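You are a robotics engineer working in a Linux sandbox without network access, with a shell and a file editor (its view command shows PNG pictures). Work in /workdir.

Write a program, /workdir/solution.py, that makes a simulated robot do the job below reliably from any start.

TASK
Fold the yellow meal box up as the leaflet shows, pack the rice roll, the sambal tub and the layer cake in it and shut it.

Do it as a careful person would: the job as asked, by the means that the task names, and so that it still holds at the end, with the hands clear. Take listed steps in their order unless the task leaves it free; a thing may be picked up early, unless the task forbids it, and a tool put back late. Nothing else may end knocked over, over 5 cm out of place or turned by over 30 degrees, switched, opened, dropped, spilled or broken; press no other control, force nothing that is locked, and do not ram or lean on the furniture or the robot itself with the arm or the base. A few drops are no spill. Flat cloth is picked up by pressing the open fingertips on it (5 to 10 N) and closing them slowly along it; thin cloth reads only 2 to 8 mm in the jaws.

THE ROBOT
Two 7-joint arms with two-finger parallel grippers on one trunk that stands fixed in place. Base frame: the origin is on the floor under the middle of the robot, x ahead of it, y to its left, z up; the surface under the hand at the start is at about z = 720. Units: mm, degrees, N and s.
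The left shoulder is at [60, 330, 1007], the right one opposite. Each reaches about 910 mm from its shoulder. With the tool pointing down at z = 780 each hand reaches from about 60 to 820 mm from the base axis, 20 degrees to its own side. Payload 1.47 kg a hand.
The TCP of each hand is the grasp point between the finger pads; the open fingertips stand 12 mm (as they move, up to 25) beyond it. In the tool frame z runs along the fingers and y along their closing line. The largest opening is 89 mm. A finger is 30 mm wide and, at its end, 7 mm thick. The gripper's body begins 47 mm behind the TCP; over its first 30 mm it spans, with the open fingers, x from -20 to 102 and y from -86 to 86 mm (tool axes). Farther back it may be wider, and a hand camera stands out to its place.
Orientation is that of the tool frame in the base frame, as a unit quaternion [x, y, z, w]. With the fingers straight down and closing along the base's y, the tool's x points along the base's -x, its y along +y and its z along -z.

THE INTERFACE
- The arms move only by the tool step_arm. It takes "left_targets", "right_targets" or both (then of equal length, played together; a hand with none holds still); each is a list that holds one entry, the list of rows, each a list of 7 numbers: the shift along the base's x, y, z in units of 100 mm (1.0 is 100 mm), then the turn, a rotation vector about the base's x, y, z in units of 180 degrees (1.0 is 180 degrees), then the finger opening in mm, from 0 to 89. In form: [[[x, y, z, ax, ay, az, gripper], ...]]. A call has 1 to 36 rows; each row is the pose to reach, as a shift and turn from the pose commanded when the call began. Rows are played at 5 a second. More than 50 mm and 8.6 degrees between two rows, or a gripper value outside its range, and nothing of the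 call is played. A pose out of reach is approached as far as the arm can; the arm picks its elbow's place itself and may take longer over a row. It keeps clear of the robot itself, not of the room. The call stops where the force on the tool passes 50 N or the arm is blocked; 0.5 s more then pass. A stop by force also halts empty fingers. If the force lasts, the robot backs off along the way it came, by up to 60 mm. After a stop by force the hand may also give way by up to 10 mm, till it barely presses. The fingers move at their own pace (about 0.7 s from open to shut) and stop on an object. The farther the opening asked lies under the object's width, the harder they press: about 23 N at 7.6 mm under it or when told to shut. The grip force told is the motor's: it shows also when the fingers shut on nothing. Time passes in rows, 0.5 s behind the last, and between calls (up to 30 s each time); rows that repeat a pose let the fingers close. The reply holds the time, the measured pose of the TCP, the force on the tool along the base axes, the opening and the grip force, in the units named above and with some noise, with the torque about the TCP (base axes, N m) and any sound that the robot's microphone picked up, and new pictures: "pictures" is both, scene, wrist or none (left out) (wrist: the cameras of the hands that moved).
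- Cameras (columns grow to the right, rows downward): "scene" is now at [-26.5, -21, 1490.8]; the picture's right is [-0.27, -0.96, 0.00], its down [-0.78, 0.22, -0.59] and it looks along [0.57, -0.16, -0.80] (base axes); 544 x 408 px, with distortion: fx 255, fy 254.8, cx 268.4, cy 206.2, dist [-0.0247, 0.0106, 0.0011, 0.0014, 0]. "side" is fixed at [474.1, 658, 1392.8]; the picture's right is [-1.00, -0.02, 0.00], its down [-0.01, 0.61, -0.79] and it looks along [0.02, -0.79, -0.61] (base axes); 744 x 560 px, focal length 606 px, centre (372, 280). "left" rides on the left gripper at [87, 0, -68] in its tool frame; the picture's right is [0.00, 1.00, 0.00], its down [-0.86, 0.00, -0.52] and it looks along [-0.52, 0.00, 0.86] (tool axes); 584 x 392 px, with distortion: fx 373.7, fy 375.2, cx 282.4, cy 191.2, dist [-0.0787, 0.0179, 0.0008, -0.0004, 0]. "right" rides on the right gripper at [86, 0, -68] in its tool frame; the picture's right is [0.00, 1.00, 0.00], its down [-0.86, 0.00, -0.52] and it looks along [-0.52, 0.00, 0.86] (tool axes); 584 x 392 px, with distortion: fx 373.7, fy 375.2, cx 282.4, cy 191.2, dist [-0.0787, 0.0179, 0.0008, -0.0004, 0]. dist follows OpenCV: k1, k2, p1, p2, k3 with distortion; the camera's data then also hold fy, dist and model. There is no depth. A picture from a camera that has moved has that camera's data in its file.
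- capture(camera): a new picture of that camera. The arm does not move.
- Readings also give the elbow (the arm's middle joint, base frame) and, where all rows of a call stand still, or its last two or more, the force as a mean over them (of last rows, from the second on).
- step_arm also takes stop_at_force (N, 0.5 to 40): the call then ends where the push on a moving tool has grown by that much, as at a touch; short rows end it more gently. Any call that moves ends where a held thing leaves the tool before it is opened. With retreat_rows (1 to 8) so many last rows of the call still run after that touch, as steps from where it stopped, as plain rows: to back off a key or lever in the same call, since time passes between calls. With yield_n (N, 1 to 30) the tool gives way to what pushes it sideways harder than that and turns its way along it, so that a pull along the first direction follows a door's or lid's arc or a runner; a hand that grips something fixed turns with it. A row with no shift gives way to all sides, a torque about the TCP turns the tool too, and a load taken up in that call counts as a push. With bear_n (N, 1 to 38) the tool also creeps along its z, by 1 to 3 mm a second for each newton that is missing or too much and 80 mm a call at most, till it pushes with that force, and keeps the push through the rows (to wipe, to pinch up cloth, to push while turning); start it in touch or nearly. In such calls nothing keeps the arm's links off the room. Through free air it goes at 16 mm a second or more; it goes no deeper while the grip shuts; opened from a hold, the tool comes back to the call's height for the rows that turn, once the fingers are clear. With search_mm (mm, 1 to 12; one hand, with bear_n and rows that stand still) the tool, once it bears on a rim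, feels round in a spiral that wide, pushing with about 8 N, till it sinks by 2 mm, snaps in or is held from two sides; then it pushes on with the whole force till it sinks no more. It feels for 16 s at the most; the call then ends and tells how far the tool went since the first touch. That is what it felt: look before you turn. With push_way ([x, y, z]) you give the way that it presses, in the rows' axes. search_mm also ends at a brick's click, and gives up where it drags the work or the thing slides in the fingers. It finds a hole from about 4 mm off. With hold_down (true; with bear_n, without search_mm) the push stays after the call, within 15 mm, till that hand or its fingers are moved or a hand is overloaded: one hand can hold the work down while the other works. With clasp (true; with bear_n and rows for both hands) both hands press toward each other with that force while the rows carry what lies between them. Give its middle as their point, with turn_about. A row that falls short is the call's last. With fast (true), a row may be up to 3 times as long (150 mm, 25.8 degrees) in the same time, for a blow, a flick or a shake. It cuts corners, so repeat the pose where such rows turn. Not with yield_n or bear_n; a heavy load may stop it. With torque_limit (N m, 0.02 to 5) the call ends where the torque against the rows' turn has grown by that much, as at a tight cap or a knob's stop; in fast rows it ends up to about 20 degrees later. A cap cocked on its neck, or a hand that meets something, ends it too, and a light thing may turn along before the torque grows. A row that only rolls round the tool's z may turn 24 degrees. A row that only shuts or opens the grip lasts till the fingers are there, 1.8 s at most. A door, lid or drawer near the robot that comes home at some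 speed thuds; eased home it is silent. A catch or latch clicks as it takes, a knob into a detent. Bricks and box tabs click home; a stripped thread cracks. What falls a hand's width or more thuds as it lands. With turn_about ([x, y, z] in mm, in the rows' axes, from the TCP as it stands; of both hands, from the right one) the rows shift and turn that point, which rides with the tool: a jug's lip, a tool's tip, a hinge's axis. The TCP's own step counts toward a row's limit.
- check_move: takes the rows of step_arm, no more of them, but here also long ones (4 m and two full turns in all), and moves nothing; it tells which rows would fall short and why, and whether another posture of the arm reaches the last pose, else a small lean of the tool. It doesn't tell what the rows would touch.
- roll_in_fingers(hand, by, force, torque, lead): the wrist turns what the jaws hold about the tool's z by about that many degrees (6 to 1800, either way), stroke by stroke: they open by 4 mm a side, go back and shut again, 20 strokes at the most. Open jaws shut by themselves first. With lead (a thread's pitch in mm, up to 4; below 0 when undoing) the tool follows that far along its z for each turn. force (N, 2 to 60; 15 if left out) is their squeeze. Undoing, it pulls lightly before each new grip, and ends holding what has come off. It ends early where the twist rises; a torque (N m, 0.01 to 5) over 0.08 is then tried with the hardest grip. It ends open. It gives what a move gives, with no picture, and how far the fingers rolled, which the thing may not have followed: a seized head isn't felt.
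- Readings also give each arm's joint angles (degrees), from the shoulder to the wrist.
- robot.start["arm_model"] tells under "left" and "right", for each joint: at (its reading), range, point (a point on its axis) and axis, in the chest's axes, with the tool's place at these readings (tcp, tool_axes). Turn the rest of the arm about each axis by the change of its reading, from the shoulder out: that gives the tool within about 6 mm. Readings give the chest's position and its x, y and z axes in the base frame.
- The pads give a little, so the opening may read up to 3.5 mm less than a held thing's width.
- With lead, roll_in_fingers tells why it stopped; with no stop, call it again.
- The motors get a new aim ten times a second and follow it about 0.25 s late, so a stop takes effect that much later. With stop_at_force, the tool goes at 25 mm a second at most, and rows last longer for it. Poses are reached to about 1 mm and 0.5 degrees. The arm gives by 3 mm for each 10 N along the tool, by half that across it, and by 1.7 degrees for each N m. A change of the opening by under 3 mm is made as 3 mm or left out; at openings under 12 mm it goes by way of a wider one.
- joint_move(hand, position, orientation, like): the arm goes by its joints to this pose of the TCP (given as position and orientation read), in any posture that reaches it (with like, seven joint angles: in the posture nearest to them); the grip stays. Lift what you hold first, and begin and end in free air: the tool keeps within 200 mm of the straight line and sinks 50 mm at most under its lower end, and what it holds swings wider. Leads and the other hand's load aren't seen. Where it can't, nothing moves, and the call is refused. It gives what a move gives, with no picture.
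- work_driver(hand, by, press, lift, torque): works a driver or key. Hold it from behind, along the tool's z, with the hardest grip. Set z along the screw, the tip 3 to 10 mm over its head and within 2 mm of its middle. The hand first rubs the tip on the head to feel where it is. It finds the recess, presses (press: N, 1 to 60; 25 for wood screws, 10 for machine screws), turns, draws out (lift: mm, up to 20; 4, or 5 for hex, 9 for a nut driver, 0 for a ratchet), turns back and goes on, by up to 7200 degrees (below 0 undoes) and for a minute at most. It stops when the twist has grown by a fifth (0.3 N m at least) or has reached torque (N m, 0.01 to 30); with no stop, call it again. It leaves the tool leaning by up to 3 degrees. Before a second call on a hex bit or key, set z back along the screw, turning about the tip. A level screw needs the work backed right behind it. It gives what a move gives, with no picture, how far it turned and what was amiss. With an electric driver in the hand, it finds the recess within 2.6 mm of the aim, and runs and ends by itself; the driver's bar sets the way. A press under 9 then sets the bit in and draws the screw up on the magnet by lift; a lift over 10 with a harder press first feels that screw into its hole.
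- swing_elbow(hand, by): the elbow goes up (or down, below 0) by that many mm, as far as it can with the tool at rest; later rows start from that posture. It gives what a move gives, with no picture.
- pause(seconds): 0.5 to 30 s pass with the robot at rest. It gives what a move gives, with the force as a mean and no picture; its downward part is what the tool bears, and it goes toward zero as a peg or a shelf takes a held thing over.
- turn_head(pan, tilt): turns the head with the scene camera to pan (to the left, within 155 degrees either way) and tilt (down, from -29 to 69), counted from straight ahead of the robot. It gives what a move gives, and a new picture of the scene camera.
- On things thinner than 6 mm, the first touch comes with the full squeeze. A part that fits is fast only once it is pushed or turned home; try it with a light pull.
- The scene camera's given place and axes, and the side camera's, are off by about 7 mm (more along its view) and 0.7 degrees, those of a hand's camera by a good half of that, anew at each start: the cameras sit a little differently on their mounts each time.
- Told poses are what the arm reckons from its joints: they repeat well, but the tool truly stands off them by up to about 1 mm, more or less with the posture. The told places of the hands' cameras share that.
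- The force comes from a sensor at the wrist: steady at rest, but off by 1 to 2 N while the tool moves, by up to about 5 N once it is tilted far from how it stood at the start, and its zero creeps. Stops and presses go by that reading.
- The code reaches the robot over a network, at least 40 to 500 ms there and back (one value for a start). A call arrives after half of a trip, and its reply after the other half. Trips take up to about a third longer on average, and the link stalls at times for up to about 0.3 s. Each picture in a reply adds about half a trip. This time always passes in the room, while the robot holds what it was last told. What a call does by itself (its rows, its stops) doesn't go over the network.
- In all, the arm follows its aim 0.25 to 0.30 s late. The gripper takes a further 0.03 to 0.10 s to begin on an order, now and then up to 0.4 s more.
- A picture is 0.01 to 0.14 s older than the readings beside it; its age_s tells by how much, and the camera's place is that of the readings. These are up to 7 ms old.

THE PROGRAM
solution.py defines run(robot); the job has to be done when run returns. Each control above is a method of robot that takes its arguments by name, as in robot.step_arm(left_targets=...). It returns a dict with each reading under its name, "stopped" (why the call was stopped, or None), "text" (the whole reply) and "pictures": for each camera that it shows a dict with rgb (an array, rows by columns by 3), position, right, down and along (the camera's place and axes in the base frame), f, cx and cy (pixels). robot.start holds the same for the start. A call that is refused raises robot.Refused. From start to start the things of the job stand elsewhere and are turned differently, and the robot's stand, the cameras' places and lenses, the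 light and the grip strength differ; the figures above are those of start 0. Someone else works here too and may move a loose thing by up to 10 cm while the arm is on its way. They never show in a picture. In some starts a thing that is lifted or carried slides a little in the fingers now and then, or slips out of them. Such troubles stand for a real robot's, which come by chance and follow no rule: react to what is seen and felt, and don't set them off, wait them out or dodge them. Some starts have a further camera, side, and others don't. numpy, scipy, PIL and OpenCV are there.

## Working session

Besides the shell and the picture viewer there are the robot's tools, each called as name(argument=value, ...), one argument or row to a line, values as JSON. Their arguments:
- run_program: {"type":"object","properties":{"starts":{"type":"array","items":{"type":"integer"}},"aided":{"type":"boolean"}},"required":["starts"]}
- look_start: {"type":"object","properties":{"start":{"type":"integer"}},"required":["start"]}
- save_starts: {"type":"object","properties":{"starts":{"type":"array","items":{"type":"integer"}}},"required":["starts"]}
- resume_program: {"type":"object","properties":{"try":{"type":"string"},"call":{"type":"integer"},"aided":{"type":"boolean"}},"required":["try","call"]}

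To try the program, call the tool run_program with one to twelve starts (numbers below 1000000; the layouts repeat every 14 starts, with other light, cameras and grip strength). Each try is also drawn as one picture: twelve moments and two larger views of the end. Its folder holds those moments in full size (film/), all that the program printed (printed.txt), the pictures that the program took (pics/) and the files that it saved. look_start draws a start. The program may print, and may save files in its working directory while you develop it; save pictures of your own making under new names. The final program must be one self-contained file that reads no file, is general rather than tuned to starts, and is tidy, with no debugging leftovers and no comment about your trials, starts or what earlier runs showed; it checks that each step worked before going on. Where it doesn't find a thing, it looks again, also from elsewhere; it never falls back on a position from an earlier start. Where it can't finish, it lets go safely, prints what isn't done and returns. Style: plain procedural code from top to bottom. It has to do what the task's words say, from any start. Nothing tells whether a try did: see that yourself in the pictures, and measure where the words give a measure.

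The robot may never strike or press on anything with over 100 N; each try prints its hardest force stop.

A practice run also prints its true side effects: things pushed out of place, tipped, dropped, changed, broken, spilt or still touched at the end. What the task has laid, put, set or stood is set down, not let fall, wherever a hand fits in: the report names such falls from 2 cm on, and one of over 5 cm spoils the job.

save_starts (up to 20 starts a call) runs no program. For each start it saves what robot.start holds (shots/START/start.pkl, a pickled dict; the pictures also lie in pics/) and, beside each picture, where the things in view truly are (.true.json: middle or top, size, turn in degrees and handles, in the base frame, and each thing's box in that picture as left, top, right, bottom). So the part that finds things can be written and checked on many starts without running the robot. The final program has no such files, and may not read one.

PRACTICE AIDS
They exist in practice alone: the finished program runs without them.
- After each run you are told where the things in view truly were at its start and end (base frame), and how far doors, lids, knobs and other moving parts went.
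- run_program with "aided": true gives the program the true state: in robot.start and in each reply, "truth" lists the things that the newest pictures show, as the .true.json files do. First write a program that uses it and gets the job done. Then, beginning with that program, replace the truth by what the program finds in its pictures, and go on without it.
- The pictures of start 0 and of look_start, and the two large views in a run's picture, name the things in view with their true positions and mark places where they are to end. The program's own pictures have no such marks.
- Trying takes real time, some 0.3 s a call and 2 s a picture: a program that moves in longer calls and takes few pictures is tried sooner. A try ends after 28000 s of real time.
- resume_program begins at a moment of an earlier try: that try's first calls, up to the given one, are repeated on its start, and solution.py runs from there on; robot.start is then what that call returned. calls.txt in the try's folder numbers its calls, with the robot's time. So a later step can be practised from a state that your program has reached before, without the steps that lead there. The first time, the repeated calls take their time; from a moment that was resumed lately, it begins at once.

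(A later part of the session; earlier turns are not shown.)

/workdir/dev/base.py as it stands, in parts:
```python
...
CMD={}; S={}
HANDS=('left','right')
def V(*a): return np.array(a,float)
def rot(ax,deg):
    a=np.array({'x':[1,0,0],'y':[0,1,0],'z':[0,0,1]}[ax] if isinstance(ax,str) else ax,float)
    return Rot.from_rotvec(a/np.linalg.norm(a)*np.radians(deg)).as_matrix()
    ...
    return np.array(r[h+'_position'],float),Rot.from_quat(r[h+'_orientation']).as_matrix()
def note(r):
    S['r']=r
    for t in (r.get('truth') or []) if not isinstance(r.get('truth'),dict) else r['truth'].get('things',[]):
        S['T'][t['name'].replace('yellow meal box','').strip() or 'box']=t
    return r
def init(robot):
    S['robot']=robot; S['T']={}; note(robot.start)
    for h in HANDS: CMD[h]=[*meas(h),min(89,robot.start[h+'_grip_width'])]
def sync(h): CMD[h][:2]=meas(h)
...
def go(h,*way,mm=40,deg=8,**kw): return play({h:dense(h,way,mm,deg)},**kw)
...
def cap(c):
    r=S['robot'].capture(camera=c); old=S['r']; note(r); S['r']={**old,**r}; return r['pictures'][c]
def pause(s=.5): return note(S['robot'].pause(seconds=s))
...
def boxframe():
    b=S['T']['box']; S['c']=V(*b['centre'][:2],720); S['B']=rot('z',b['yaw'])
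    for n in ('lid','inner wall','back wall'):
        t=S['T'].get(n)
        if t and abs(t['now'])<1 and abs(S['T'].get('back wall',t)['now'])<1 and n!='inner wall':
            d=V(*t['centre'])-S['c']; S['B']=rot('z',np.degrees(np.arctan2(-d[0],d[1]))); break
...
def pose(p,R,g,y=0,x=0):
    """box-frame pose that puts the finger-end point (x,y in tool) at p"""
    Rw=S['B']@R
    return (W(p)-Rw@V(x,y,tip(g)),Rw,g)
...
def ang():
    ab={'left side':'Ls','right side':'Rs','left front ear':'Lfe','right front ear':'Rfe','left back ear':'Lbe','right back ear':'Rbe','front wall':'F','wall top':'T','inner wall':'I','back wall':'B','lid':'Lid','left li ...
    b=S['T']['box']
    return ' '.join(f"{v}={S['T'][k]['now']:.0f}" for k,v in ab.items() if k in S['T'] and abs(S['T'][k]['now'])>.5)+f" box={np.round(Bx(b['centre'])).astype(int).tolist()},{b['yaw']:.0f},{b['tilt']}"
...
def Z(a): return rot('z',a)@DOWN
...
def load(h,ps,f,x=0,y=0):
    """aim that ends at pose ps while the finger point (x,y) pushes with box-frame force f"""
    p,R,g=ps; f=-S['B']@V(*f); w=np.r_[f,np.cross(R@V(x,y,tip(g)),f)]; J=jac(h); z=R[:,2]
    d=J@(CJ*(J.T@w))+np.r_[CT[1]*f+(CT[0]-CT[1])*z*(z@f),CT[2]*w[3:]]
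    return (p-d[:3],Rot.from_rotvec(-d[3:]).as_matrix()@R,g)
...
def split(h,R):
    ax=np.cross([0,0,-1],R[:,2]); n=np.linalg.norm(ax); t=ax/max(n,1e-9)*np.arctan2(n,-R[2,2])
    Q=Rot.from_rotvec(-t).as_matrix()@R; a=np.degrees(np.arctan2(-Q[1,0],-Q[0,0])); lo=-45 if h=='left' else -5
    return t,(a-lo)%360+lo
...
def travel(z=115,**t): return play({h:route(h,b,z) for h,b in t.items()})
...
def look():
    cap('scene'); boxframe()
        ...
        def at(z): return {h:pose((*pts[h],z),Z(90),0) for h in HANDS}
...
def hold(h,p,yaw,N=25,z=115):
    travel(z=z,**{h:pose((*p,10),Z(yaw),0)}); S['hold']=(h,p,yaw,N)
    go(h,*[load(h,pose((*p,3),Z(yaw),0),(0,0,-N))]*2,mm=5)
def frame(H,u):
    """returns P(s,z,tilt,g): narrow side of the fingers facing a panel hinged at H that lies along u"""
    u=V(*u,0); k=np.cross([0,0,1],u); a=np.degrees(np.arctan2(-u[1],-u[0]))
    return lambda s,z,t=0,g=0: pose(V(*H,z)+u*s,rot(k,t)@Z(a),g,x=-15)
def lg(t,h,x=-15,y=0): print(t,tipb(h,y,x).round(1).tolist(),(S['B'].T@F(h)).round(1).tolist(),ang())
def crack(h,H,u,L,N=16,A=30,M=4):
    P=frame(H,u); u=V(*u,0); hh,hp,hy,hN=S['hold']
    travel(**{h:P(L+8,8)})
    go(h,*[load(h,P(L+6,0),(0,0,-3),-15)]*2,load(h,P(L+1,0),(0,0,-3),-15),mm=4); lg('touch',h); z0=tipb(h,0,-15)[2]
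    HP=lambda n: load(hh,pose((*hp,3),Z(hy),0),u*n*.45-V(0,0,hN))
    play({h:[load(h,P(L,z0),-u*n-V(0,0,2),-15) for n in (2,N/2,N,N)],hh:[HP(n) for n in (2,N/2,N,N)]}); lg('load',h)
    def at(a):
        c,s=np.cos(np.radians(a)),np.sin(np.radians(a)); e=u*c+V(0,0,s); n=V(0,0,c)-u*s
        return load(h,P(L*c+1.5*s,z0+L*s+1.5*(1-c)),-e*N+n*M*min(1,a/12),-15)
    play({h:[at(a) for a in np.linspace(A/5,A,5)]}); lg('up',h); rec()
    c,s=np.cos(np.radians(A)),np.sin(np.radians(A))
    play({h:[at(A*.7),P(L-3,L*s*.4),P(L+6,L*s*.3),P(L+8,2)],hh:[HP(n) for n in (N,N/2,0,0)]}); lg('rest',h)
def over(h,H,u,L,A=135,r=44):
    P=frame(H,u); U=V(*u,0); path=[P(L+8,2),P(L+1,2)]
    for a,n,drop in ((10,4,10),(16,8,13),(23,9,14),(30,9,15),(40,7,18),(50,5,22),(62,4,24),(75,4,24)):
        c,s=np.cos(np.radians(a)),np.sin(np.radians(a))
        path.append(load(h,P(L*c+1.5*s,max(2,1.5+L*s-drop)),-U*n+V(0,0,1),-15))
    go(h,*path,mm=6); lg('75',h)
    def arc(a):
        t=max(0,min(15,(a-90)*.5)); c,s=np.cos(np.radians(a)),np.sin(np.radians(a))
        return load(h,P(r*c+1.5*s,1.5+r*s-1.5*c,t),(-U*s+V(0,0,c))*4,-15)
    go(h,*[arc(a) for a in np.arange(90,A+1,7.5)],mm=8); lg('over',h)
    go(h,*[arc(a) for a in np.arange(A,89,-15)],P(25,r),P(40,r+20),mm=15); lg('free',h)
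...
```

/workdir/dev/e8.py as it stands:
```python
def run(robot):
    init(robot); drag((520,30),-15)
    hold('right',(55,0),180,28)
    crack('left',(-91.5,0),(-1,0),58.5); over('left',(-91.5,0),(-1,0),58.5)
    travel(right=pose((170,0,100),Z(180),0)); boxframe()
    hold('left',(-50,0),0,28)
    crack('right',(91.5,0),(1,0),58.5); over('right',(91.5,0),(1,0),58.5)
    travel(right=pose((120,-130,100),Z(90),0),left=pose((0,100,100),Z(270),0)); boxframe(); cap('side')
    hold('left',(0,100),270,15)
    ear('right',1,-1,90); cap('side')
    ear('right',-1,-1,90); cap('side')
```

resume_program(
  try="026_start3",
  call=25,
  aided=true,
)

```text
start 3: the program ran to its end; ended at 224 s after 26 calls; force stops 0; side effects: meal box is still touched; picture: runs/027_start3/film.png
truly, at the start (base frame, mm): yellow meal box middle [544.0, -16.0, 721.0], turned 5.0 degrees; rice roll middle [539.0, -304.0, 738.0], turned 25.0 degrees; yellow meal box inside top [544.0, -14.0, 723.0], turned 5.0 degrees; sambal tub middle [571.0, -372.0, 738.0], turned 25.0 degrees; layer cake middle [603.0, -440.0, 738.0], turned 25.0 degrees; yellow meal box left side middle [424.0, -26.0, 721.0], turned to -0.0 degrees (shut 90.0, open 0.0); yellow meal box back wall middle [535.0, 89.0, 721.0], turned to -0.0 degrees (shut 90.0, open 0.0); yellow meal box front wall middle [553.0, -122.0, 721.0], turned to -0.0 degrees (shut 90.0, open 0.0); yellow meal box left back ear middle [416.0, 76.0, 721.0], turned to 0.0 degrees (shut 90.0, open 0.0); yellow meal box left front ear middle [433.0, -129.0, 721.0], turned to -0.0 degrees (shut 90.0, open 0.0); yellow meal box wall top middle [556.0, -154.0, 721.0], turned to -0.0 degrees (shut 90.0, open 0.0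); yellow meal box right side middle [665.0, -6.0, 721.0], turned to -0.0 degrees (shut 90.0, open 0.0); yellow meal box inner wall middle [559.0, -186.0, 721.0], turned to -0.0 degrees (shut 90.0, open 0.0); yellow meal box right back ear middle [656.0, 96.0, 721.0], turned to 0.0 degrees (shut 90.0, open 0.0); yellow meal box right front ear middle [673.0, -108.0, 721.0], turned to -0.0 degrees (shut 90.0, open 0.0); yellow meal box lid middle [527.0, 189.0, 721.0], turned to 0.0 degrees (shut 90.0, open 0.0)
truly, at the end (base frame, mm): yellow meal box middle [527.0, 22.0, 721.0], turned -13.0 degrees; rice roll middle [539.0, -304.0, 738.0], turned 25.0 degrees; yellow meal box inside top [528.0, 24.0, 723.0], turned -13.0 degrees; sambal tub middle [571.0, -372.0, 738.0], turned 25.0 degrees; layer cake middle [603.0, -440.0, 738.0], turned 25.0 degrees; yellow meal box left side middle [427.0, 45.0, 748.0], turned to 66.3 degrees (shut 90.0, open 0.0); yellow meal box right side middle [618.0, 1.0, 751.0], turned to 87.3 degrees (shut 90.0, open 0.0); yellow meal box left back ear middle [450.0, 145.0, 748.0], turned to 0.0 degrees (shut 90.0, open 0.0); yellow meal box right back ear middle [647.0, 99.0, 750.0], turned to -12.8 degrees (shut 90.0, open 0.0); yellow meal box left front ear middle [404.0, -55.0, 748.0], turned to 0.0 degrees (shut 90.0, open 0.0); yellow meal box right front ear middle [601.0, -100.0, 750.0], turned to -12.8 degrees (shut 90.0, open 0.0); yellow meal box back wall middle [551.0, 125.0, 721.0], turned to 0.0 degrees (shut 90.0, open 0.0); yellow meal box front wall middle [503.0, -81.0, 722.0], turned to 0.0 degrees (shut 90.0, open 0.0); yellow meal box wall top middle [496.0, -113.0, 722.0], turned to -0.1 degrees (shut 90.0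, open 0.0); yellow meal box inner wall middle [489.0, -144.0, 722.0], turned to 0.1 degrees (shut 90.0, open 0.0); yellow meal box lid middle [573.0, 223.0, 721.0], turned to -0.0 degrees (shut 90.0, open 0.0)
truly, parts that move: yellow meal box left side turns from 90 (shut) to 0 (open) degrees: -0 at the start, -0 to 130.5 on the way, 66.3 at the end; yellow meal box back wall turns from 90 (shut) to 0 (open) degrees: -0 at the start, -0 to -0 on the way, 0 at the end; yellow meal box front wall turns from 90 (shut) to 0 (open) degrees: -0 at the start, -0 to -0 on the way, 0 at the end; yellow meal box left back ear turns from 90 (shut) to 0 (open) degrees: 0 at the start, 0 to 0 on the way, 0 at the end; yellow meal box left front ear turns from 90 (shut) to 0 (open) degrees: -0 at the start, -0 to -0 on the way, 0 at the end; yellow meal box wall top turns from 90 (shut) to 0 (open) degrees: -0 at the start, -0.1 to -0 on the way, -0.1 at the end; yellow meal box right side turns from 90 (shut) to 0 (open) degrees: -0 at the start, -0 to 146.6 on the way, 87.3 at the end; yellow meal box inner wall turns from 90 (shut) to 0 (open) degrees: -0 at the start, -0 to 0.1 on the way, 0.1 at the end
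True
over [62.0, 0.5, 34.1] [4.7, 1.5, 2.9] Ls=66 Rs=136 Rfe=-2 Rbe=-2 box=[0, -1, 1],-13,0
3 [61.6, 0.4, 33.7] [4.7, 1.6, 2.5] Ls=66 Rs=137 Rfe=-4 Rbe=-4 box=[0, -1, 1],-13,0
  free [131.5, -0.3, 40.6] [0.1, -0.2, -0.1] Ls=66 Rs=79 Rfe=-1 Rbe=-1 box=[0, -1, 1],-13,0
over [62.3, -0.4, 33.3] [5.5, 0.2, 3.3] Ls=66 Rs=136 Rfe=-2 Rbe=-2 box=[0, -1, 1],-13,0
10 [61.8, -0.4, 32.9] [5.3, 0.4, 2.5] Ls=66 Rs=137 Rfe=-5 Rbe=-5 box=[0, -1, 1],-13,0
  free [131.6, -0.3, 40.1] [0.3, -0.2, -0.1] Ls=66 Rs=82 Rfe=-1 Rbe=-1 box=[0, -1, 1],-13,0
over [62.3, -0.1, 33.5] [5.6, 0.6, 2.5] Ls=66 Rs=136 Rfe=-3 Rbe=-3 box=[0, -1, 1],-13,0
30 [61.9, -0.3, 33.3] [5.0, -0.0, 2.4] Ls=66 Rs=137 Rfe=-4 Rbe=-4 box=[0, -1, 1],-13,0
  free [131.7, -0.1, 40.3] [0.1, -0.2, -0.3] Ls=66 Rs=82 Rfe=-1 Rbe=-1 box=[0, -1, 1],-13,0
over [59.2, -0.0, 30.1] [8.1, -0.2, 9.4] Ls=66 Rs=142 Rfe=-14 Rbe=-14 box=[0, -1, 1],-13,0
0.5 [57.8, 0.1, 28.7] [7.2, -0.3, 8.3] Ls=66 Rs=144 Rfe=-22 Rbe=-22 box=[0, -1, 1],-13,0
  free [131.7, -0.1, 40.3] [-0.0, -0.4, -0.2] Ls=66 Rs=84 Rfe=-7 Rbe=-7 box=[0, -1, 1],-13,0
over [58.3, -0.2, 29.0] [8.1, 0.2, 8.7] Ls=66 Rs=144 Rfe=-20 Rbe=-20 box=[0, -1, 1],-13,0
10 [57.0, -0.2, 27.6] [7.1, 0.3, 6.9] Ls=66 Rs=147 Rfe=-28 Rbe=-28 box=[0, -1, 1],-13,0
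  free [131.9, -0.5, 40.3] [0.2, -0.4, -0.2] Ls=66 Rs=87 Rfe=-13 Rbe=-13 box=[0, -1, 1],-13,0
  free [131.9, -0.5, 40.3] [-0.0, -0.3, -0.2] Ls=66 Rs=87 Rfe=-13 Rbe=-13 box=[0, -1, 1],-13,0
```

```bash
cd /workdir
python3 - <<'E'
s=open('dev/base.py').read()
a=s.index('def over(')
s=s[:a]+'''def over(h,H,u,L,A=146,r=44,T=5):
    P=frame(H,u); U=V(*u,0); path=[P(L+8,2),P(L+1,2)]
    for a,n,drop in ((10,4,10),(16,7,11),(23,8,11),(30,8,11),(40,7,12),(50,5,15),(62,4,19),(75,4,21)):
        c,s=np.cos(np.radians(a)),np.sin(np.radians(a))
        path.append(load(h,P(L*c+1.5*s,max(2,1.5+L*s-drop)),-U*n+V(0,0,1),-15))
    go(h,*path,mm=6); lg('75',h)
    def arc(a):
        t=max(0,min(15,(a-90)*.5)); c,s=np.cos(np.radians(a)),np.sin(np.radians(a))
        return load(h,P(r*c+1.5*s,1.5+r*s-1.5*c,t),(-U*s+V(0,0,c))*4,-15)
    go(h,*[arc(a) for a in np.linspace(90,A,9)],mm=8); pause(T); lg('over',h)
    go(h,*[arc(a) for a in np.arange(A,89,-15)],P(15,r),P(25,r+30),mm=15); lg('free',h)
def ear(h,sx,sy,yaw,gend=17):
    """finger A (inner one) pushes the ear round, then the jaws close over ear and side"""
    R=Z(yaw); yA=-sx*np.sign(R[0,1])
    def P(i,o,g,z=22): return pose((sx*(91.5-i),sy*(73.3+o),z),R,g,y=yA*g/2)
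    g=50
    travel(**{h:P(-42,52,g)})
    go(h,P(-5,50,g),P(20,44,g),P(36,30,g),P(42,15,g),mm=8); lg('ear90',h,0,yA*g/2)
    go(h,P(42,0,g),P(36,-14,g),P(30,-20,g),mm=8); lg('ear140',h,0,yA*g/2)
    for g,o in ((33,-20),(24,-24),(gend,-27)):
        go(h,*[P(g-3,o,g)]*2); lg(('g',S['r'][h+'_grip_width'],S['r'][h+'_grip_force']),h,0,yA*g/2)
    pause(5); lg('held',h,0,yA*g/2)
    g=50
    go(h,P(30,-20,g),P(36,-14,g),P(42,0,g),P(42,22,g),P(42,22,g,95),mm=12); lg('free',h)
'''
open('dev/base.py','w').write(s)
s=open('dev/e8.py').read()
s=s.replace("    ear('right',-1,-1,90); cap('side')\n","""    ear('right',-1,-1,90); cap('side')
    travel(right=pose((0,-105,100),Z(90),0),left=pose((0,130,100),Z(270),0)); boxframe()
    hold('right',(0,-105),90,15)
    ear('left',1,1,270); ear('left',-1,1,270)
    travel(right=pose((0,-130,100),Z(90),0),left=pose((-100,130,100),Z(270),0)); cap('side')
""")
open('dev/e8.py','w').write(s)
E
cat dev/base.py dev/e8.py > solution.py
```

```text
(no output)
```

run_program(
  starts=[3],
  aided=true,
)

```text
start 3: the program ran to its end; ended at 184 s after 70 calls; force stops 0; side effects: none; picture: runs/028_start3/film.png
truly, at the start (base frame, mm): yellow meal box middle [544.0, -16.0, 721.0], turned 5.0 degrees; rice roll middle [539.0, -304.0, 738.0], turned 25.0 degrees; yellow meal box inside top [544.0, -14.0, 723.0], turned 5.0 degrees; sambal tub middle [571.0, -372.0, 738.0], turned 25.0 degrees; layer cake middle [603.0, -440.0, 738.0], turned 25.0 degrees; yellow meal box left side middle [424.0, -26.0, 721.0], turned to -0.0 degrees (shut 90.0, open 0.0); yellow meal box back wall middle [535.0, 89.0, 721.0], turned to -0.0 degrees (shut 90.0, open 0.0); yellow meal box front wall middle [553.0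, -122.0, 721.0], turned to -0.0 degrees (shut 90.0, open 0.0); yellow meal box left back ear middle [416.0, 76.0, 721.0], turned to 0.0 degrees (shut 90.0, open 0.0); yellow meal box left front ear middle [433.0, -129.0, 721.0], turned to -0.0 degrees (shut 90.0, open 0.0); yellow meal box wall top middle [556.0, -154.0, 721.0], turned to -0.0 degrees (shut 90.0, open 0.0); yellow meal box right side middle [665.0, -6.0, 721.0], turned to -0.0 degrees (shut 90.0, open 0.0); yellow meal box inner wall middle [559.0, -186.0, 721.0], turned to -0.0 degrees (shut 90.0, open 0.0); yellow meal box right back ear middle [656.0, 96.0, 721.0], turned to 0.0 degrees (shut 90.0, open 0.0); yellow meal box right front ear middle [673.0, -108.0, 721.0], turned to -0.0 degrees (shut 90.0, open 0.0); yellow meal box lid middle [527.0, 189.0, 721.0], turned to 0.0 degrees (shut 90.0, open 0.0)
truly, at the end (base frame, mm): yellow meal box middle [523.0, 23.0, 722.0], turned -13.0 degrees; rice roll middle [539.0, -304.0, 738.0], turned 25.0 degrees; yellow meal box inside top [523.0, 25.0, 723.0], turned -13.0 degrees; sambal tub middle [571.0, -372.0, 738.0], turned 25.0 degrees; layer cake middle [603.0, -440.0, 738.0], turned 25.0 degrees; yellow meal box left back ear middle [474.0, 106.0, 754.0], turned to 96.3 degrees (shut 90.0, open 0.0); yellow meal box wall top middle [492.0, -111.0, 722.0], turned to 0.3 degrees (shut 90.0, open 0.0); yellow meal box front wall middle [499.0, -80.0, 721.0], turned to 0.0 degrees (shut 90.0, open 0.0); yellow meal box right front ear middle [571.0, -60.0, 754.0], turned to 95.7 degrees (shut 90.0, open 0.0); yellow meal box left front ear middle [443.0, -30.0, 754.0], turned to 96.3 degrees (shut 90.0, open 0.0); yellow meal box inner wall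 middle [485.0, -142.0, 722.0], turned to 0.2 degrees (shut 90.0, open 0.0); yellow meal box left lid wing middle [462.0, 252.0, 722.0], turned to 0.2 degrees (shut 90.0, open 0.0); yellow meal box back wall middle [546.0, 127.0, 722.0], turned to -0.0 degrees (shut 90.0, open 0.0); yellow meal box left side middle [430.0, 44.0, 750.0], turned to 83.3 degrees (shut 90.0, open 0.0); yellow meal box lid middle [568.0, 225.0, 721.0], turned to 0.0 degrees (shut 90.0, open 0.0); yellow meal box right side middle [615.0, 3.0, 750.0], turned to 83.6 degrees (shut 90.0, open 0.0)
truly, parts that move: yellow meal box left side turns from 90 (shut) to 0 (open) degrees: -0 at the start, -0 to 142.5 on the way, 83.3 at the end; yellow meal box back wall turns from 90 (shut) to 0 (open) degrees: -0 at the start, -0.3 to 0.2 on the way, -0 at the end; yellow meal box front wall turns from 90 (shut) to 0 (open) degrees: -0 at the start, -0.6 to 0.1 on the way, 0 at the end; yellow meal box left back ear turns from 90 (shut) to 0 (open) degrees: 0 at the start, -17.2 to 163.1 on the way, 96.3 at the end; yellow meal box left front ear turns from 90 (shut) to 0 (open) degrees: -0 at the start, -17.2 to 162.6 on the way, 96.3 at the end; yellow meal box wall top turns from 90 (shut) to 0 (open) degrees: -0 at the start, -0 to 0.3 on the way, 0.3 at the end; yellow meal box right side turns from 90 (shut) to 0 (open) degrees: -0 at the start, -0 to 142.6 on the way, 83.6 at the end; yellow meal box inner wall turns from 90 (shut) to 0 (open) degrees: -0 at the start, -0 to 0.2 on the way, 0.2 at the end
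e=-5 box=[0, 0, 2],-13,0
held [77.5, -46.4, 22.1] [0.3, -0.3, 0.2] Ls=83 Rs=89 Lfe=-5 Rfe=162 Lbe=-5 Rbe=-5 box=[0, 0, 2],-13,0
free [74.6, -79.7, 95.5] [0.1, -0.2, -0.2] Ls=83 Rs=83 Lfe=-5 Rfe=96 Lbe=-5 Rbe=-5 box=[0, 0, 1],-13,0
ear90 [-49.3, -88.5, 22.4] [-0.1, -0.8, 0.1] Ls=90 Rs=83 Lfe=90 Rfe=96 Lbe=-5 Rbe=-5 box=[0, 0, 2],-13,0
ear140 [-61.1, -53.3, 22.1] [0.8, -0.5, 0.2] Ls=83 Rs=83 Lfe=138 Rfe=96 Lbe=-5 Rbe=-5 box=[0, 0, 2],-13,0
('g', 32.8, 0.2) [-61.9, -53.6, 22.0] [-0.2, -0.8, -0.4] Ls=87 Rs=83 Lfe=140 Rfe=96 Lbe=-5 Rbe=-5 box=[1, 0, 2],-13,0
('g', 23.1, 1.3) [-70.8, -48.7, 22.0] [0.5, -0.2, -0.4] Ls=88 Rs=83 Lfe=154 Rfe=96 Lbe=-5 Rbe=-5 box=[1, 0, 1],-13,0
('g', 17.6, 0.1) [-77.9, -45.8, 22.5] [0.2, -0.6, 0.1] Ls=87 Rs=83 Lfe=163 Rfe=96 Lbe=-5 Rbe=-5 box=[1, 0, 1],-13,0
held [-77.8, -45.8, 22.5] [0.2, -0.4, 0.3] Ls=87 Rs=83 Lfe=163 Rfe=96 Lbe=-5 Rbe=-5 box=[1, 0, 1],-13,0
free [-75.0, -80.4, 94.8] [0.2, -0.2, -0.3] Ls=82 Rs=83 Lfe=96 Rfe=96 Lbe=-5 Rbe=-5 box=[1, 0, 1],-13,0
ear90 [49.4, 88.4, 22.8] [0.6, 0.8, 0.0] Ls=82 Rs=91 Lfe=96 Rfe=96 Lbe=-5 Rbe=92 box=[0, 0, 2],-13,0
ear140 [61.0, 53.0, 22.9] [-0.2, 0.7, 0.4] Ls=82 Rs=83 Lfe=96 Rfe=96 Lbe=-5 Rbe=138 box=[0, 0, 2],-13,0
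('g', 31.2, 0.9) [61.1, 53.4, 22.1] [1.1, -0.5, 0.1] Ls=82 Rs=89 Lfe=96 Rfe=96 Lbe=-5 Rbe=141 box=[0, 0, 2],-13,0
('g', 24.1, 0.8) [70.3, 49.3, 22.4] [0.3, 0.3, 0.3] Ls=82 Rs=88 Lfe=96 Rfe=96 Lbe=-5 Rbe=153 box=[0, 0, 2],-13,0
('g', 16.0, 0.9) [76.8, 46.4, 22.7] [0.5, 0.9, 0.2] Ls=82 Rs=89 Lfe=96 Rfe=96 Lbe=-5 Rbe=163 box=[0, 0, 2],-13,0
held [77.3, 46.1, 22.6] [0.4, 0.3, 0.0] Ls=82 Rs=88 Lfe=96 Rfe=96 Lbe=-5 Rbe=163 box=[0, 0, 2],-13,0
free [74.3, 80.7, 95.4] [0.3, 0.4, 0.1] Ls=82 Rs=84 Lfe=96 Rfe=96 Lbe=-5 Rbe=96 box=[0, 0, 2],-13,0
ear90 [-49.8, 88.3, 22.8] [-0.1, 1.2, 0.2] Ls=91 Rs=84 Lfe=96 Rfe=96 Lbe=92 Rbe=96 box=[0, 0, 2],-13,0
ear140 [-61.4, 53.0, 22.7] [0.9, 0.5, 0.6] Ls=85 Rs=84 Lfe=96 Rfe=96 Lbe=139 Rbe=96 box=[0, 0, 2],-13,0
('g', 30.8, 0.7) [-62.1, 53.5, 22.1] [-0.2, 0.5, 0.0] Ls=88 Rs=84 Lfe=96 Rfe=96 Lbe=142 Rbe=96 box=[0, 0, 2],-13,0
('g', 23.1, 0.7) [-70.5, 49.3, 22.6] [0.8, 0.6, 0.7] Ls=89 Rs=84 Lfe=96 Rfe=96 Lbe=153 Rbe=96 box=[0, 0, 2],-13,0
('g', 16.8, 0.4) [-77.9, 46.1, 22.5] [0.6, 0.4, 0.3] Ls=88 Rs=84 Lfe=96 Rfe=96 Lbe=163 Rbe=96 box=[0, 0, 2],-13,0
held [-77.8, 46.2, 22.5] [0.7, 0.1, 0.4] Ls=88 Rs=84 Lfe=96 Rfe=96 Lbe=163 Rbe=96 box=[0, 0, 2],-13,0
free [-75.0, 80.5, 95.9] [0.2, 0.3, 0.2] Ls=83 Rs=84 Lfe=96 Rfe=96 Lbe=96 Rbe=96 box=[0, 0, 2],-13,0
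```

```bash
cd /workdir
tail -3 runs/028_start3/calls.txt; C=520,20,760 W=330 python3 dev/m.py last 2 1 side
```

```text
68 182.1 s step_arm
69 183.9 s step_arm
70 184.2 s capture
runs/028_start3 4
```

View /workdir/pics/m.png

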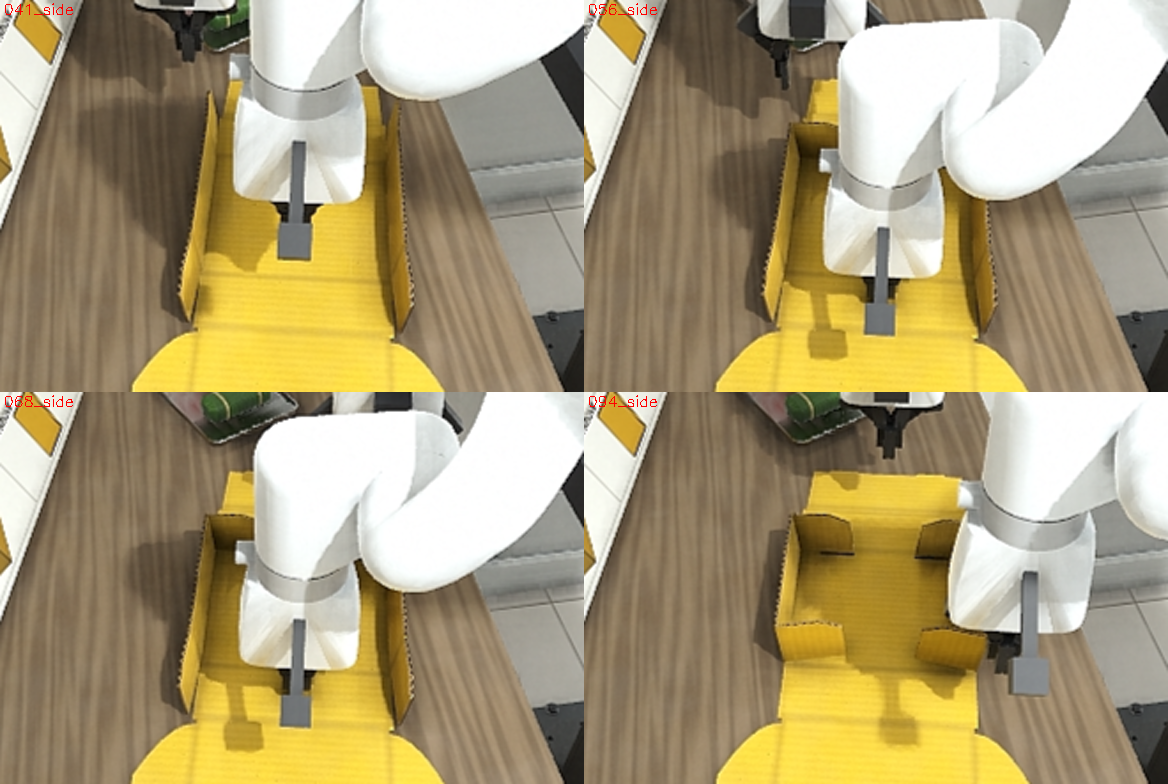

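```bash
cd /workdir && python3 - <<'E'
s=open('dev/base.py').read()
s=s.replace("def crack(h,H,u,L,N=16,A=30,M=4):","def crack(h,H,u,L,N=16,A=30,M=4,T=0):")
s=s.replace("np.linspace(A/5,A,5)]}); lg('up',h)","np.linspace(A/5,A,5)]+[at(A)]*int(T*5)}); lg('up',h)")
s=s.replace("ang())\ndef crack","ang(),*[l for l in S['r']['text'].split('\\n') if 'sound' in l or 'heard' in l or 'click' in l])\ndef crack")
s+='''
def front(h):
    def P(Y,z,t,g,back=0): return pose((0,Y,z),rot('x',t)@Z(180),g,y=-g/2-back)
    def a1(a,r=103):
        a=np.radians(a); return P(-76.5-r*np.cos(a)-1.5*np.sin(a),1.5+r*np.sin(a),30,0,6.5)
    travel(**{h:P(-225,12,30,0,6.5)})
    go(h,P(-195,10,30,0,6.5),*[a1(a) for a in (8,15,22,30,40,50,60,70,80)],mm=12); lg('80',h,0,-6.5)
    g=54
    go(h,P(-92,104,25,g,6.5),P(-92,104,25,g,6.5),P(-78,106,25,g,6.5),mm=12); lg('90',h,0,-g/2-6.5)
    for a in (15,30,45,60,75,90):
        s,c=np.sin(np.radians(a)),np.cos(np.radians(a))
        go(h,P(-74+46*s,63+44*c,25-a/9,g,6.5),mm=8); lg(a,h,0,-g/2-6.5)
    cap('side')
    for a,g,z,t in ((105,51,51,10),(120,47,40,5),(140,39,29,0),(160,26,21,0),(172,16,18,0),(180,9,16,0),(180,4,16,0)):
        go(h,*[P(-79+g if g>12 else -73+g/2,z,t,g)]*3,mm=6); lg((a,S['r'][h+'_grip_width'],S['r'][h+'_grip_force']),h,0,-g/2)
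    pause(3)
    go(h,*[P(-53,20,0,40)]*3,P(-53,100,0,40),mm=20); lg('free',h,0,-20); cap('side')
'''
open('dev/base.py','w').write(s)
E
cat > dev/e9.py <<'E'
def run(robot):
    init(robot); look()
    hold('left',(0,55),270,22)
    crack('right',(0,-76.5),(0,-1),122.5,N=8,A=35,M=2.3,T=2)
    front('right')
E
cat dev/base.py dev/e9.py > solution.py
```

```text
(no output)
```

resume_program(
  try="028_start3",
  call=69,
  aided=true,
)

```text
start 3: the program crashed; ended at 205 s after 9 calls; force stops 0; side effects: meal box is still touched; picture: runs/029_start3/film.png
truly, at the start (base frame, mm): yellow meal box middle [544.0, -16.0, 721.0], turned 5.0 degrees; rice roll middle [539.0, -304.0, 738.0], turned 25.0 degrees; yellow meal box inside top [544.0, -14.0, 723.0], turned 5.0 degrees; sambal tub middle [571.0, -372.0, 738.0], turned 25.0 degrees; layer cake middle [603.0, -440.0, 738.0], turned 25.0 degrees; yellow meal box left side middle [424.0, -26.0, 721.0], turned to -0.0 degrees (shut 90.0, open 0.0); yellow meal box back wall middle [535.0, 89.0, 721.0], turned to -0.0 degrees (shut 90.0, open 0.0); yellow meal box front wall middle [553.0, -122.0, 721.0], turned to -0.0 degrees (shut 90.0, open 0.0); yellow meal box left back ear middle [416.0, 76.0, 721.0], turned to 0.0 degrees (shut 90.0, open 0.0); yellow meal box left front ear middle [433.0, -129.0, 721.0], turned to -0.0 degrees (shut 90.0, open 0.0); yellow meal box wall top middle [556.0, -154.0, 721.0], turned to -0.0 degrees (shut 90.0, open 0.0); yellow meal box right side middle [665.0, -6.0, 721.0], turned to -0.0 degrees (shut 90.0, open 0.0); yellow meal box inner wall middle [559.0, -186.0, 721.0], turned to -0.0 degrees (shut 90.0, open 0.0); yellow meal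 box right back ear middle [656.0, 96.0, 721.0], turned to 0.0 degrees (shut 90.0, open 0.0); yellow meal box right front ear middle [673.0, -108.0, 721.0], turned to -0.0 degrees (shut 90.0, open 0.0); yellow meal box lid middle [527.0, 189.0, 721.0], turned to 0.0 degrees (shut 90.0, open 0.0)
truly, at the end (base frame, mm): yellow meal box middle [523.0, 23.0, 721.0], turned -13.0 degrees; rice roll middle [539.0, -304.0, 738.0], turned 25.0 degrees; yellow meal box inside top [523.0, 25.0, 723.0], turned -13.0 degrees; sambal tub middle [571.0, -372.0, 738.0], turned 25.0 degrees; layer cake middle [603.0, -440.0, 738.0], turned 25.0 degrees; yellow meal box back wall middle [546.0, 126.0, 721.0], turned to 0.0 degrees (shut 90.0, open 0.0); yellow meal box left back ear middle [474.0, 106.0, 754.0], turned to 96.3 degrees (shut 90.0, open 0.0); yellow meal box right back ear middle [602.0, 77.0, 754.0], turned to 96.5 degrees (shut 90.0, open 0.0); yellow meal box left side middle [430.0, 44.0, 750.0], turned to 83.3 degrees (shut 90.0, open 0.0); yellow meal box right side middle [615.0, 2.0, 750.0], turned to 83.6 degrees (shut 90.0, open 0.0); yellow meal box inner wall middle [486.0, -141.0, 739.0], turned to 1.1 degrees (shut 90.0, open 0.0); yellow meal box left front ear middle [443.0, -31.0, 754.0], turned to 96.3 degrees (shut 90.0, open 0.0); yellow meal box right front ear middle [572.0, -60.0, 754.0], turned to 95.7 degrees (shut 90.0, open 0.0); yellow meal box wall top middle [493.0, -111.0, 732.0], turned to 1.1 degrees (shut 90.0, open 0.0); yellow meal box lid middle [568.0, 224.0, 721.0], turned to -0.0 degrees (shut 90.0, open 0.0); yellow meal box front wall middle [500.0, -80.0, 726.0], turned to 9.7 degrees (shut 90.0, open 0.0)
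truly, parts that move: yellow meal box left side turns from 90 (shut) to 0 (open) degrees: -0 at the start, -0 to 142.5 on the way, 83.3 at the end; yellow meal box back wall turns from 90 (shut) to 0 (open) degrees: -0 at the start, -0.3 to 0.2 on the way, 0 at the end; yellow meal box front wall turns from 90 (shut) to 0 (open) degrees: -0 at the start, -0.6 to 26.1 on the way, 9.7 at the end; yellow meal box left back ear turns from 90 (shut) to 0 (open) degrees: 0 at the start, -17.2 to 163.1 on the way, 96.3 at the end; yellow meal box left front ear turns from 90 (shut) to 0 (open) degrees: -0 at the start, -17.2 to 162.6 on the way, 96.3 at the end; yellow meal box wall top turns from 90 (shut) to 0 (open) degrees: -0 at the start, -0 to 11.4 on the way, 1.1 at the end; yellow meal box right side turns from 90 (shut) to 0 (open) degrees: -0 at the start, -0 to 142.6 on the way, 83.6 at the end; yellow meal box inner wall turns from 90 (shut) to 0 (open) degrees: -0 at the start, -0 to 10.4 on the way, 1.1 at the end
touch [0.3, -201.1, 1.1] [-1.5, -4.7, 8.1] Ls=83 Rs=84 Lfe=96 Rfe=96 Lbe=96 Rbe=96 box=[0, 0, 1],-13,0
load [-1.2, -196.1, 1.1] [0.9, -6.9, 0.0] Ls=83 Rs=84 Lfe=96 Rfe=96 Lbe=96 Rbe=96 box=[0, 0, 1],-13,0
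up [-1.3, -171.6, 72.3] [-0.7, -2.6, -0.4] Ls=83 Rs=84 Lfe=96 Rfe=96 Lbe=96 Rbe=96 F=26 T=11 I=10 box=[0, 0, 1],-13,0
rest [-1.0, -206.3, 1.9] [0.2, -0.3, -0.1] Ls=83 Rs=84 Lfe=96 Rfe=96 Lbe=96 Rbe=96 F=10 T=1 I=1 box=[0, 0, 1],-13,0
Traceback (most recent call last):
  File "solution.py", line 210, in run
    front('right')
    ~~~~~^^^^^^^^^
  File "solution.py", line 194, in front
    travel(**{h:P(-225,12,30,0,6.5)})
    ~~~~~~^^^^^^^^^^^^^^^^^^^^^^^^^^^
  File "solution.py", line 125, in travel
    def travel(z=115,**t): return play({h:route(h,b,z) for h,b in t.items()})
                                  ~~~~^^^^^^^^^^^^^^^^^^^^^^^^^^^^^^^^^^^^^^^
  File "solution.py", line 52, in play
    if short or (r['stopped'] and 'stop_at_force' not in kw): raise RuntimeError(('!!',r['stopped'],[l for l in r['text'].split('\n') if 'reach' in l]))
                                                              ^^^^^^^^^^^^^^^^^^^^^^^^^^^^^^^^^^^^^^^^^^^^^^^^^^^^^^^^^^^^^^^^^^^^^^^^^^^^^^^^^^^^^^^^^^
RuntimeError: ('!!', 'stopped in row 19 (right hand): the arm was blocked (forearm on something outside); the commanded pose is now the measured one', [])
```

View /workdir/runs/029_start3/film.png

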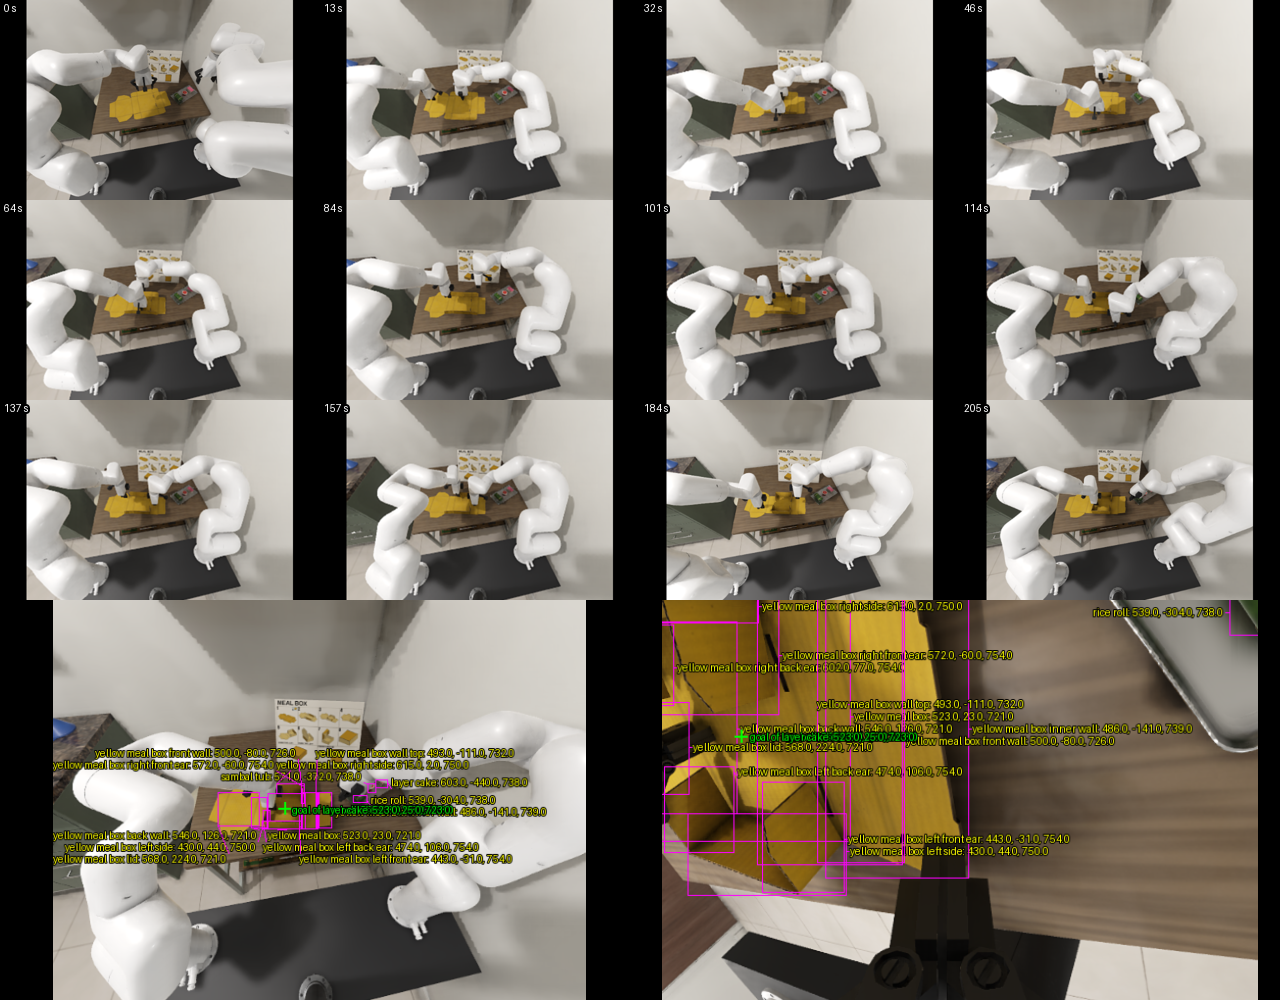

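```bash
cd /workdir && python3 - <<'E'
s=open('dev/base.py').read()
s=s.replace("def note(r):\n    S['r']=r\n","""def note(r):
    S['r']=r
    if 'right_elbow' in r: open('q.txt','a').write(json.dumps([r['time_s']]+[r[h+k] for h in HANDS for k in ('_position','_orientation','_joint angles','_elbow')])+'\\n')
""")
open('dev/base.py','w').write(s)
E
cat > dev/e9.py <<'E'
def run(robot):
    init(robot); S['c']=V(0,0,720); S['B']=np.eye(3)
    def q(t,h='right'): print(t,S['r'][h+'_joint angles'],S['r'][h+'_elbow'])
    travel(z=250,left=pose((400,350,200),Z(90),0))
    for p,a in (((480,-130,200),77),((600,0,200),167),((640,-130,200),77),((400,-90,200),77),((480,-130,200),77),((480,-130,200),167),((480,-130,200),257),((480,-130,200),167),((480,-130,200),77)):
        travel(z=200,right=pose(p,Z(a),0)); q((p,a))
    print(robot.check_move(right_targets=[[[0,0,0,0,0,.2,0]]])['text'])
    for i in range(2):
        go('right',*[CMD['right']]*20); q('still')
    r=note(robot.swing_elbow(hand='right',by=100)); q('swing'); print(r['text'][:200])
    go('right',*[CMD['right']]*20); q('still')
    p=pose((480,-130,200),Z(167),0)
    r=note(robot.joint_move(hand='right',position=p[0].tolist(),orientation=Rot.from_matrix(p[1]).as_quat().tolist(),like=[0,0,25,90,0,90,40])); q('jm'); sync('right')
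    for p,a in (((480,-130,200),77),((600,0,200),167),((640,-130,200),77),((400,-90,200),77),((480,-130,200),167)):
        travel(z=200,right=pose(p,Z(a),0)); q((p,a))
E
cat dev/base.py dev/e9.py > solution.py
```

```text
(no output)
```

run_program(
  starts=[13],
  aided=true,
)

```text
start 13: the program ran to its end; ended at 66 s after 21 calls; force stops 0; side effects: none; picture: runs/030_start13/film.png
truly, at the start (base frame, mm): yellow meal box middle [466.0, -213.0, 721.0], turned 12.0 degrees; rice roll middle [574.0, -623.0, 738.0], turned -95.0 degrees; yellow meal box inside top [466.0, -211.0, 723.0], turned 12.0 degrees; sambal tub middle [499.0, -616.0, 738.0], turned -95.0 degrees; layer cake middle [424.0, -610.0, 738.0], turned -95.0 degrees; yellow meal box back wall middle [445.0, -109.0, 721.0], turned to -0.0 degrees (shut 90.0, open 0.0); yellow meal box lid middle [425.0, -11.0, 721.0], turned to -0.0 degrees (shut 90.0, open 0.0); yellow meal box right back ear middle [564.0, -88.0, 721.0], turned to 0.0 degrees (shut 90.0, open 0.0); yellow meal box right lid wing middle [531.0, 14.0, 721.0], turned to 0.0 degrees (shut 90.0, open 0.0); yellow meal box left back ear middle [328.0, -136.0, 721.0], turned to 0.0 degrees (shut 90.0, open 0.0); yellow meal box left lid wing middle [317.0, -29.0, 721.0], turned to 0.0 degrees (shut 90.0, open 0.0); yellow meal box right side middle [584.0, -189.0, 721.0], turned to -0.0 degrees (shut 90.0, open 0.0); yellow meal box lid flap middle [406.0, 83.0, 721.0], turned to -0.0 degrees (shut 90.0, open 0.0); yellow meal box left side middle [348.0, -237.0, 721.0], turned to -0.0 degrees (shut 90.0, open 0.0); yellow meal box left front ear middle [369.0, -337.0, 721.0], turned to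 -0.0 degrees (shut 90.0, open 0.0); yellow meal box front wall middle [487.0, -316.0, 721.0], turned to -0.0 degrees (shut 90.0, open 0.0)
truly, at the end (base frame, mm): yellow meal box middle [466.0, -213.0, 721.0], turned 12.0 degrees; rice roll middle [574.0, -623.0, 738.0], turned -95.0 degrees; yellow meal box inside top [466.0, -211.0, 723.0], turned 12.0 degrees; sambal tub middle [499.0, -616.0, 738.0], turned -95.0 degrees; layer cake middle [424.0, -610.0, 738.0], turned -95.0 degrees; yellow meal box back wall middle [445.0, -109.0, 721.0], turned to -0.0 degrees (shut 90.0, open 0.0); yellow meal box right back ear middle [564.0, -88.0, 721.0], turned to 0.0 degrees (shut 90.0, open 0.0); yellow meal box right side middle [584.0, -189.0, 721.0], turned to -0.0 degrees (shut 90.0, open 0.0); yellow meal box lid middle [425.0, -11.0, 721.0], turned to -0.0 degrees (shut 90.0, open 0.0); yellow meal box left back ear middle [328.0, -136.0, 721.0], turned to 0.0 degrees (shut 90.0, open 0.0); yellow meal box right lid wing middle [531.0, 14.0, 721.0], turned to 0.0 degrees (shut 90.0, open 0.0); yellow meal box left side middle [348.0, -237.0, 721.0], turned to -0.0 degrees (shut 90.0, open 0.0); yellow meal box front wall middle [487.0, -316.0, 721.0], turned to -0.0 degrees (shut 90.0, open 0.0); yellow meal box left lid wing middle [317.0, -29.0, 721.0], turned to 0.0 degrees (shut 90.0, open 0.0); yellow meal box right front ear middle [605.0, -289.0, 721.0], turned to -0.0 degrees (shut 90.0, open 0.0); yellow meal box wall top middle [494.0, -348.0, 721.0], turned to -0.0 degrees (shut 90.0, open 0.0)
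truly, parts that move: yellow meal box back wall turns from 90 (shut) to 0 (open) degrees: -0 at the start, -0 to -0 on the way, -0 at the end; yellow meal box lid turns from 90 (shut) to 0 (open) degrees: -0 at the start, -0 to -0 on the way, -0 at the end; yellow meal box right back ear turns from 90 (shut) to 0 (open) degrees: 0 at the start, 0 to 0 on the way, 0 at the end; yellow meal box right lid wing turns from 90 (shut) to 0 (open) degrees: 0 at the start, 0 to 0 on the way, 0 at the end; yellow meal box left back ear turns from 90 (shut) to 0 (open) degrees: 0 at the start, 0 to 0 on the way, 0 at the end; yellow meal box left lid wing turns from 90 (shut) to 0 (open) degrees: 0 at the start, 0 to 0 on the way, 0 at the end; yellow meal box right side turns from 90 (shut) to 0 (open) degrees: -0 at the start, -0 to -0 on the way, -0 at the end; yellow meal box lid flap turns from 90 (shut) to 0 (open) degrees: -0 at the start, -0 to -0 on the way, -0 at the end
((480, -130, 200), 77) [-31.5, 1.1, 57.3, 120.1, -0.9, 59.4, 129.2] [111.9, -310.1, 1299.1]
((600, 0, 200), 167) [-2.9, 46.8, 56.8, 71.7, -38.3, 80.7, 63.9] [295.1, -298.1, 1187.1]
((640, -130, 200), 77) [-11.2, 36.3, 42.9, 79.8, -24.8, 73.6, 136.1] [267.1, -335.0, 1221.0]
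((400, -90, 200), 77) [-23.2, -15.9, 55.0, 130.0, 15.0, 60.0, 126.2] [30.0, -270.2, 1297.2]
((480, -130, 200), 77) [-30.1, 0.9, 55.7, 120.2, -0.7, 59.2, 129.0] [111.0, -310.0, 1300.1]
((480, -130, 200), 167) [-28.3, 1.0, 54.0, 120.3, -1.0, 59.1, 39.2] [112.3, -309.9, 1298.9]
((480, -130, 200), 257) [-26.5, 0.7, 52.2, 120.3, -0.7, 59.0, -50.8] [110.1, -309.0, 1300.0]
((480, -130, 200), 167) [-23.0, 0.8, 48.7, 120.1, -0.8, 59.3, 39.1] [110.9, -308.9, 1299.1]
((480, -130, 200), 77) [-19.7, 0.7, 45.2, 120.2, -0.4, 59.2, 128.8] [111.1, -309.1, 1300.0]
every row is in reach
still [-19.7, 0.7, 45.3, 120.2, -0.4, 59.2, 128.7] [111.1, -309.1, 1300.0]
still [-19.7, 0.7, 45.3, 120.2, -0.4, 59.2, 128.7] [111.1, -309.1, 1300.0]
swing [-19.7, 0.7, 45.3, 120.2, -0.4, 59.2, 128.7] [111.1, -309.1, 1300.0]
time_s: 42.4
left_position: [399.7, 349.9, 944.3]
left_orientation: [0.707, -0.707, 0.0, -0.002]
left_ft_force: [-0.2, -0.1, 0.1]
left_torque: [0.01, -0.04, -0.01]
left_grip_width: 0.0
left_grip_force
still [-19.7, 0.7, 45.3, 120.2, -0.4, 59.2, 128.7] [111.1, -309.1, 1300.0]
jm [-18.2, 0.6, 43.8, 120.3, -0.5, 59.2, 38.9] [110.0, -308.0, 1300.0]
((480, -130, 200), 77) [-15.5, 0.5, 41.0, 120.4, -0.3, 59.0, 128.7] [110.0, -308.0, 1300.0]
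((600, 0, 200), 167) [1.3, 42.9, 47.9, 72.1, -31.1, 78.1, 60.5] [284.0, -286.2, 1198.1]
((640, -130, 200), 77) [-3.8, 32.8, 31.3, 80.4, -17.1, 71.6, 131.7] [258.3, -316.1, 1229.0]
((400, -90, 200), 77) [-7.2, -11.5, 40.4, 130.3, 8.9, 58.8, 130.8] [45.0, -293.9, 1302.0]
((480, -130, 200), 167) [-6.1, 0.8, 31.5, 120.0, -0.5, 59.5, 38.5] [112.0, -308.0, 1298.9]
```

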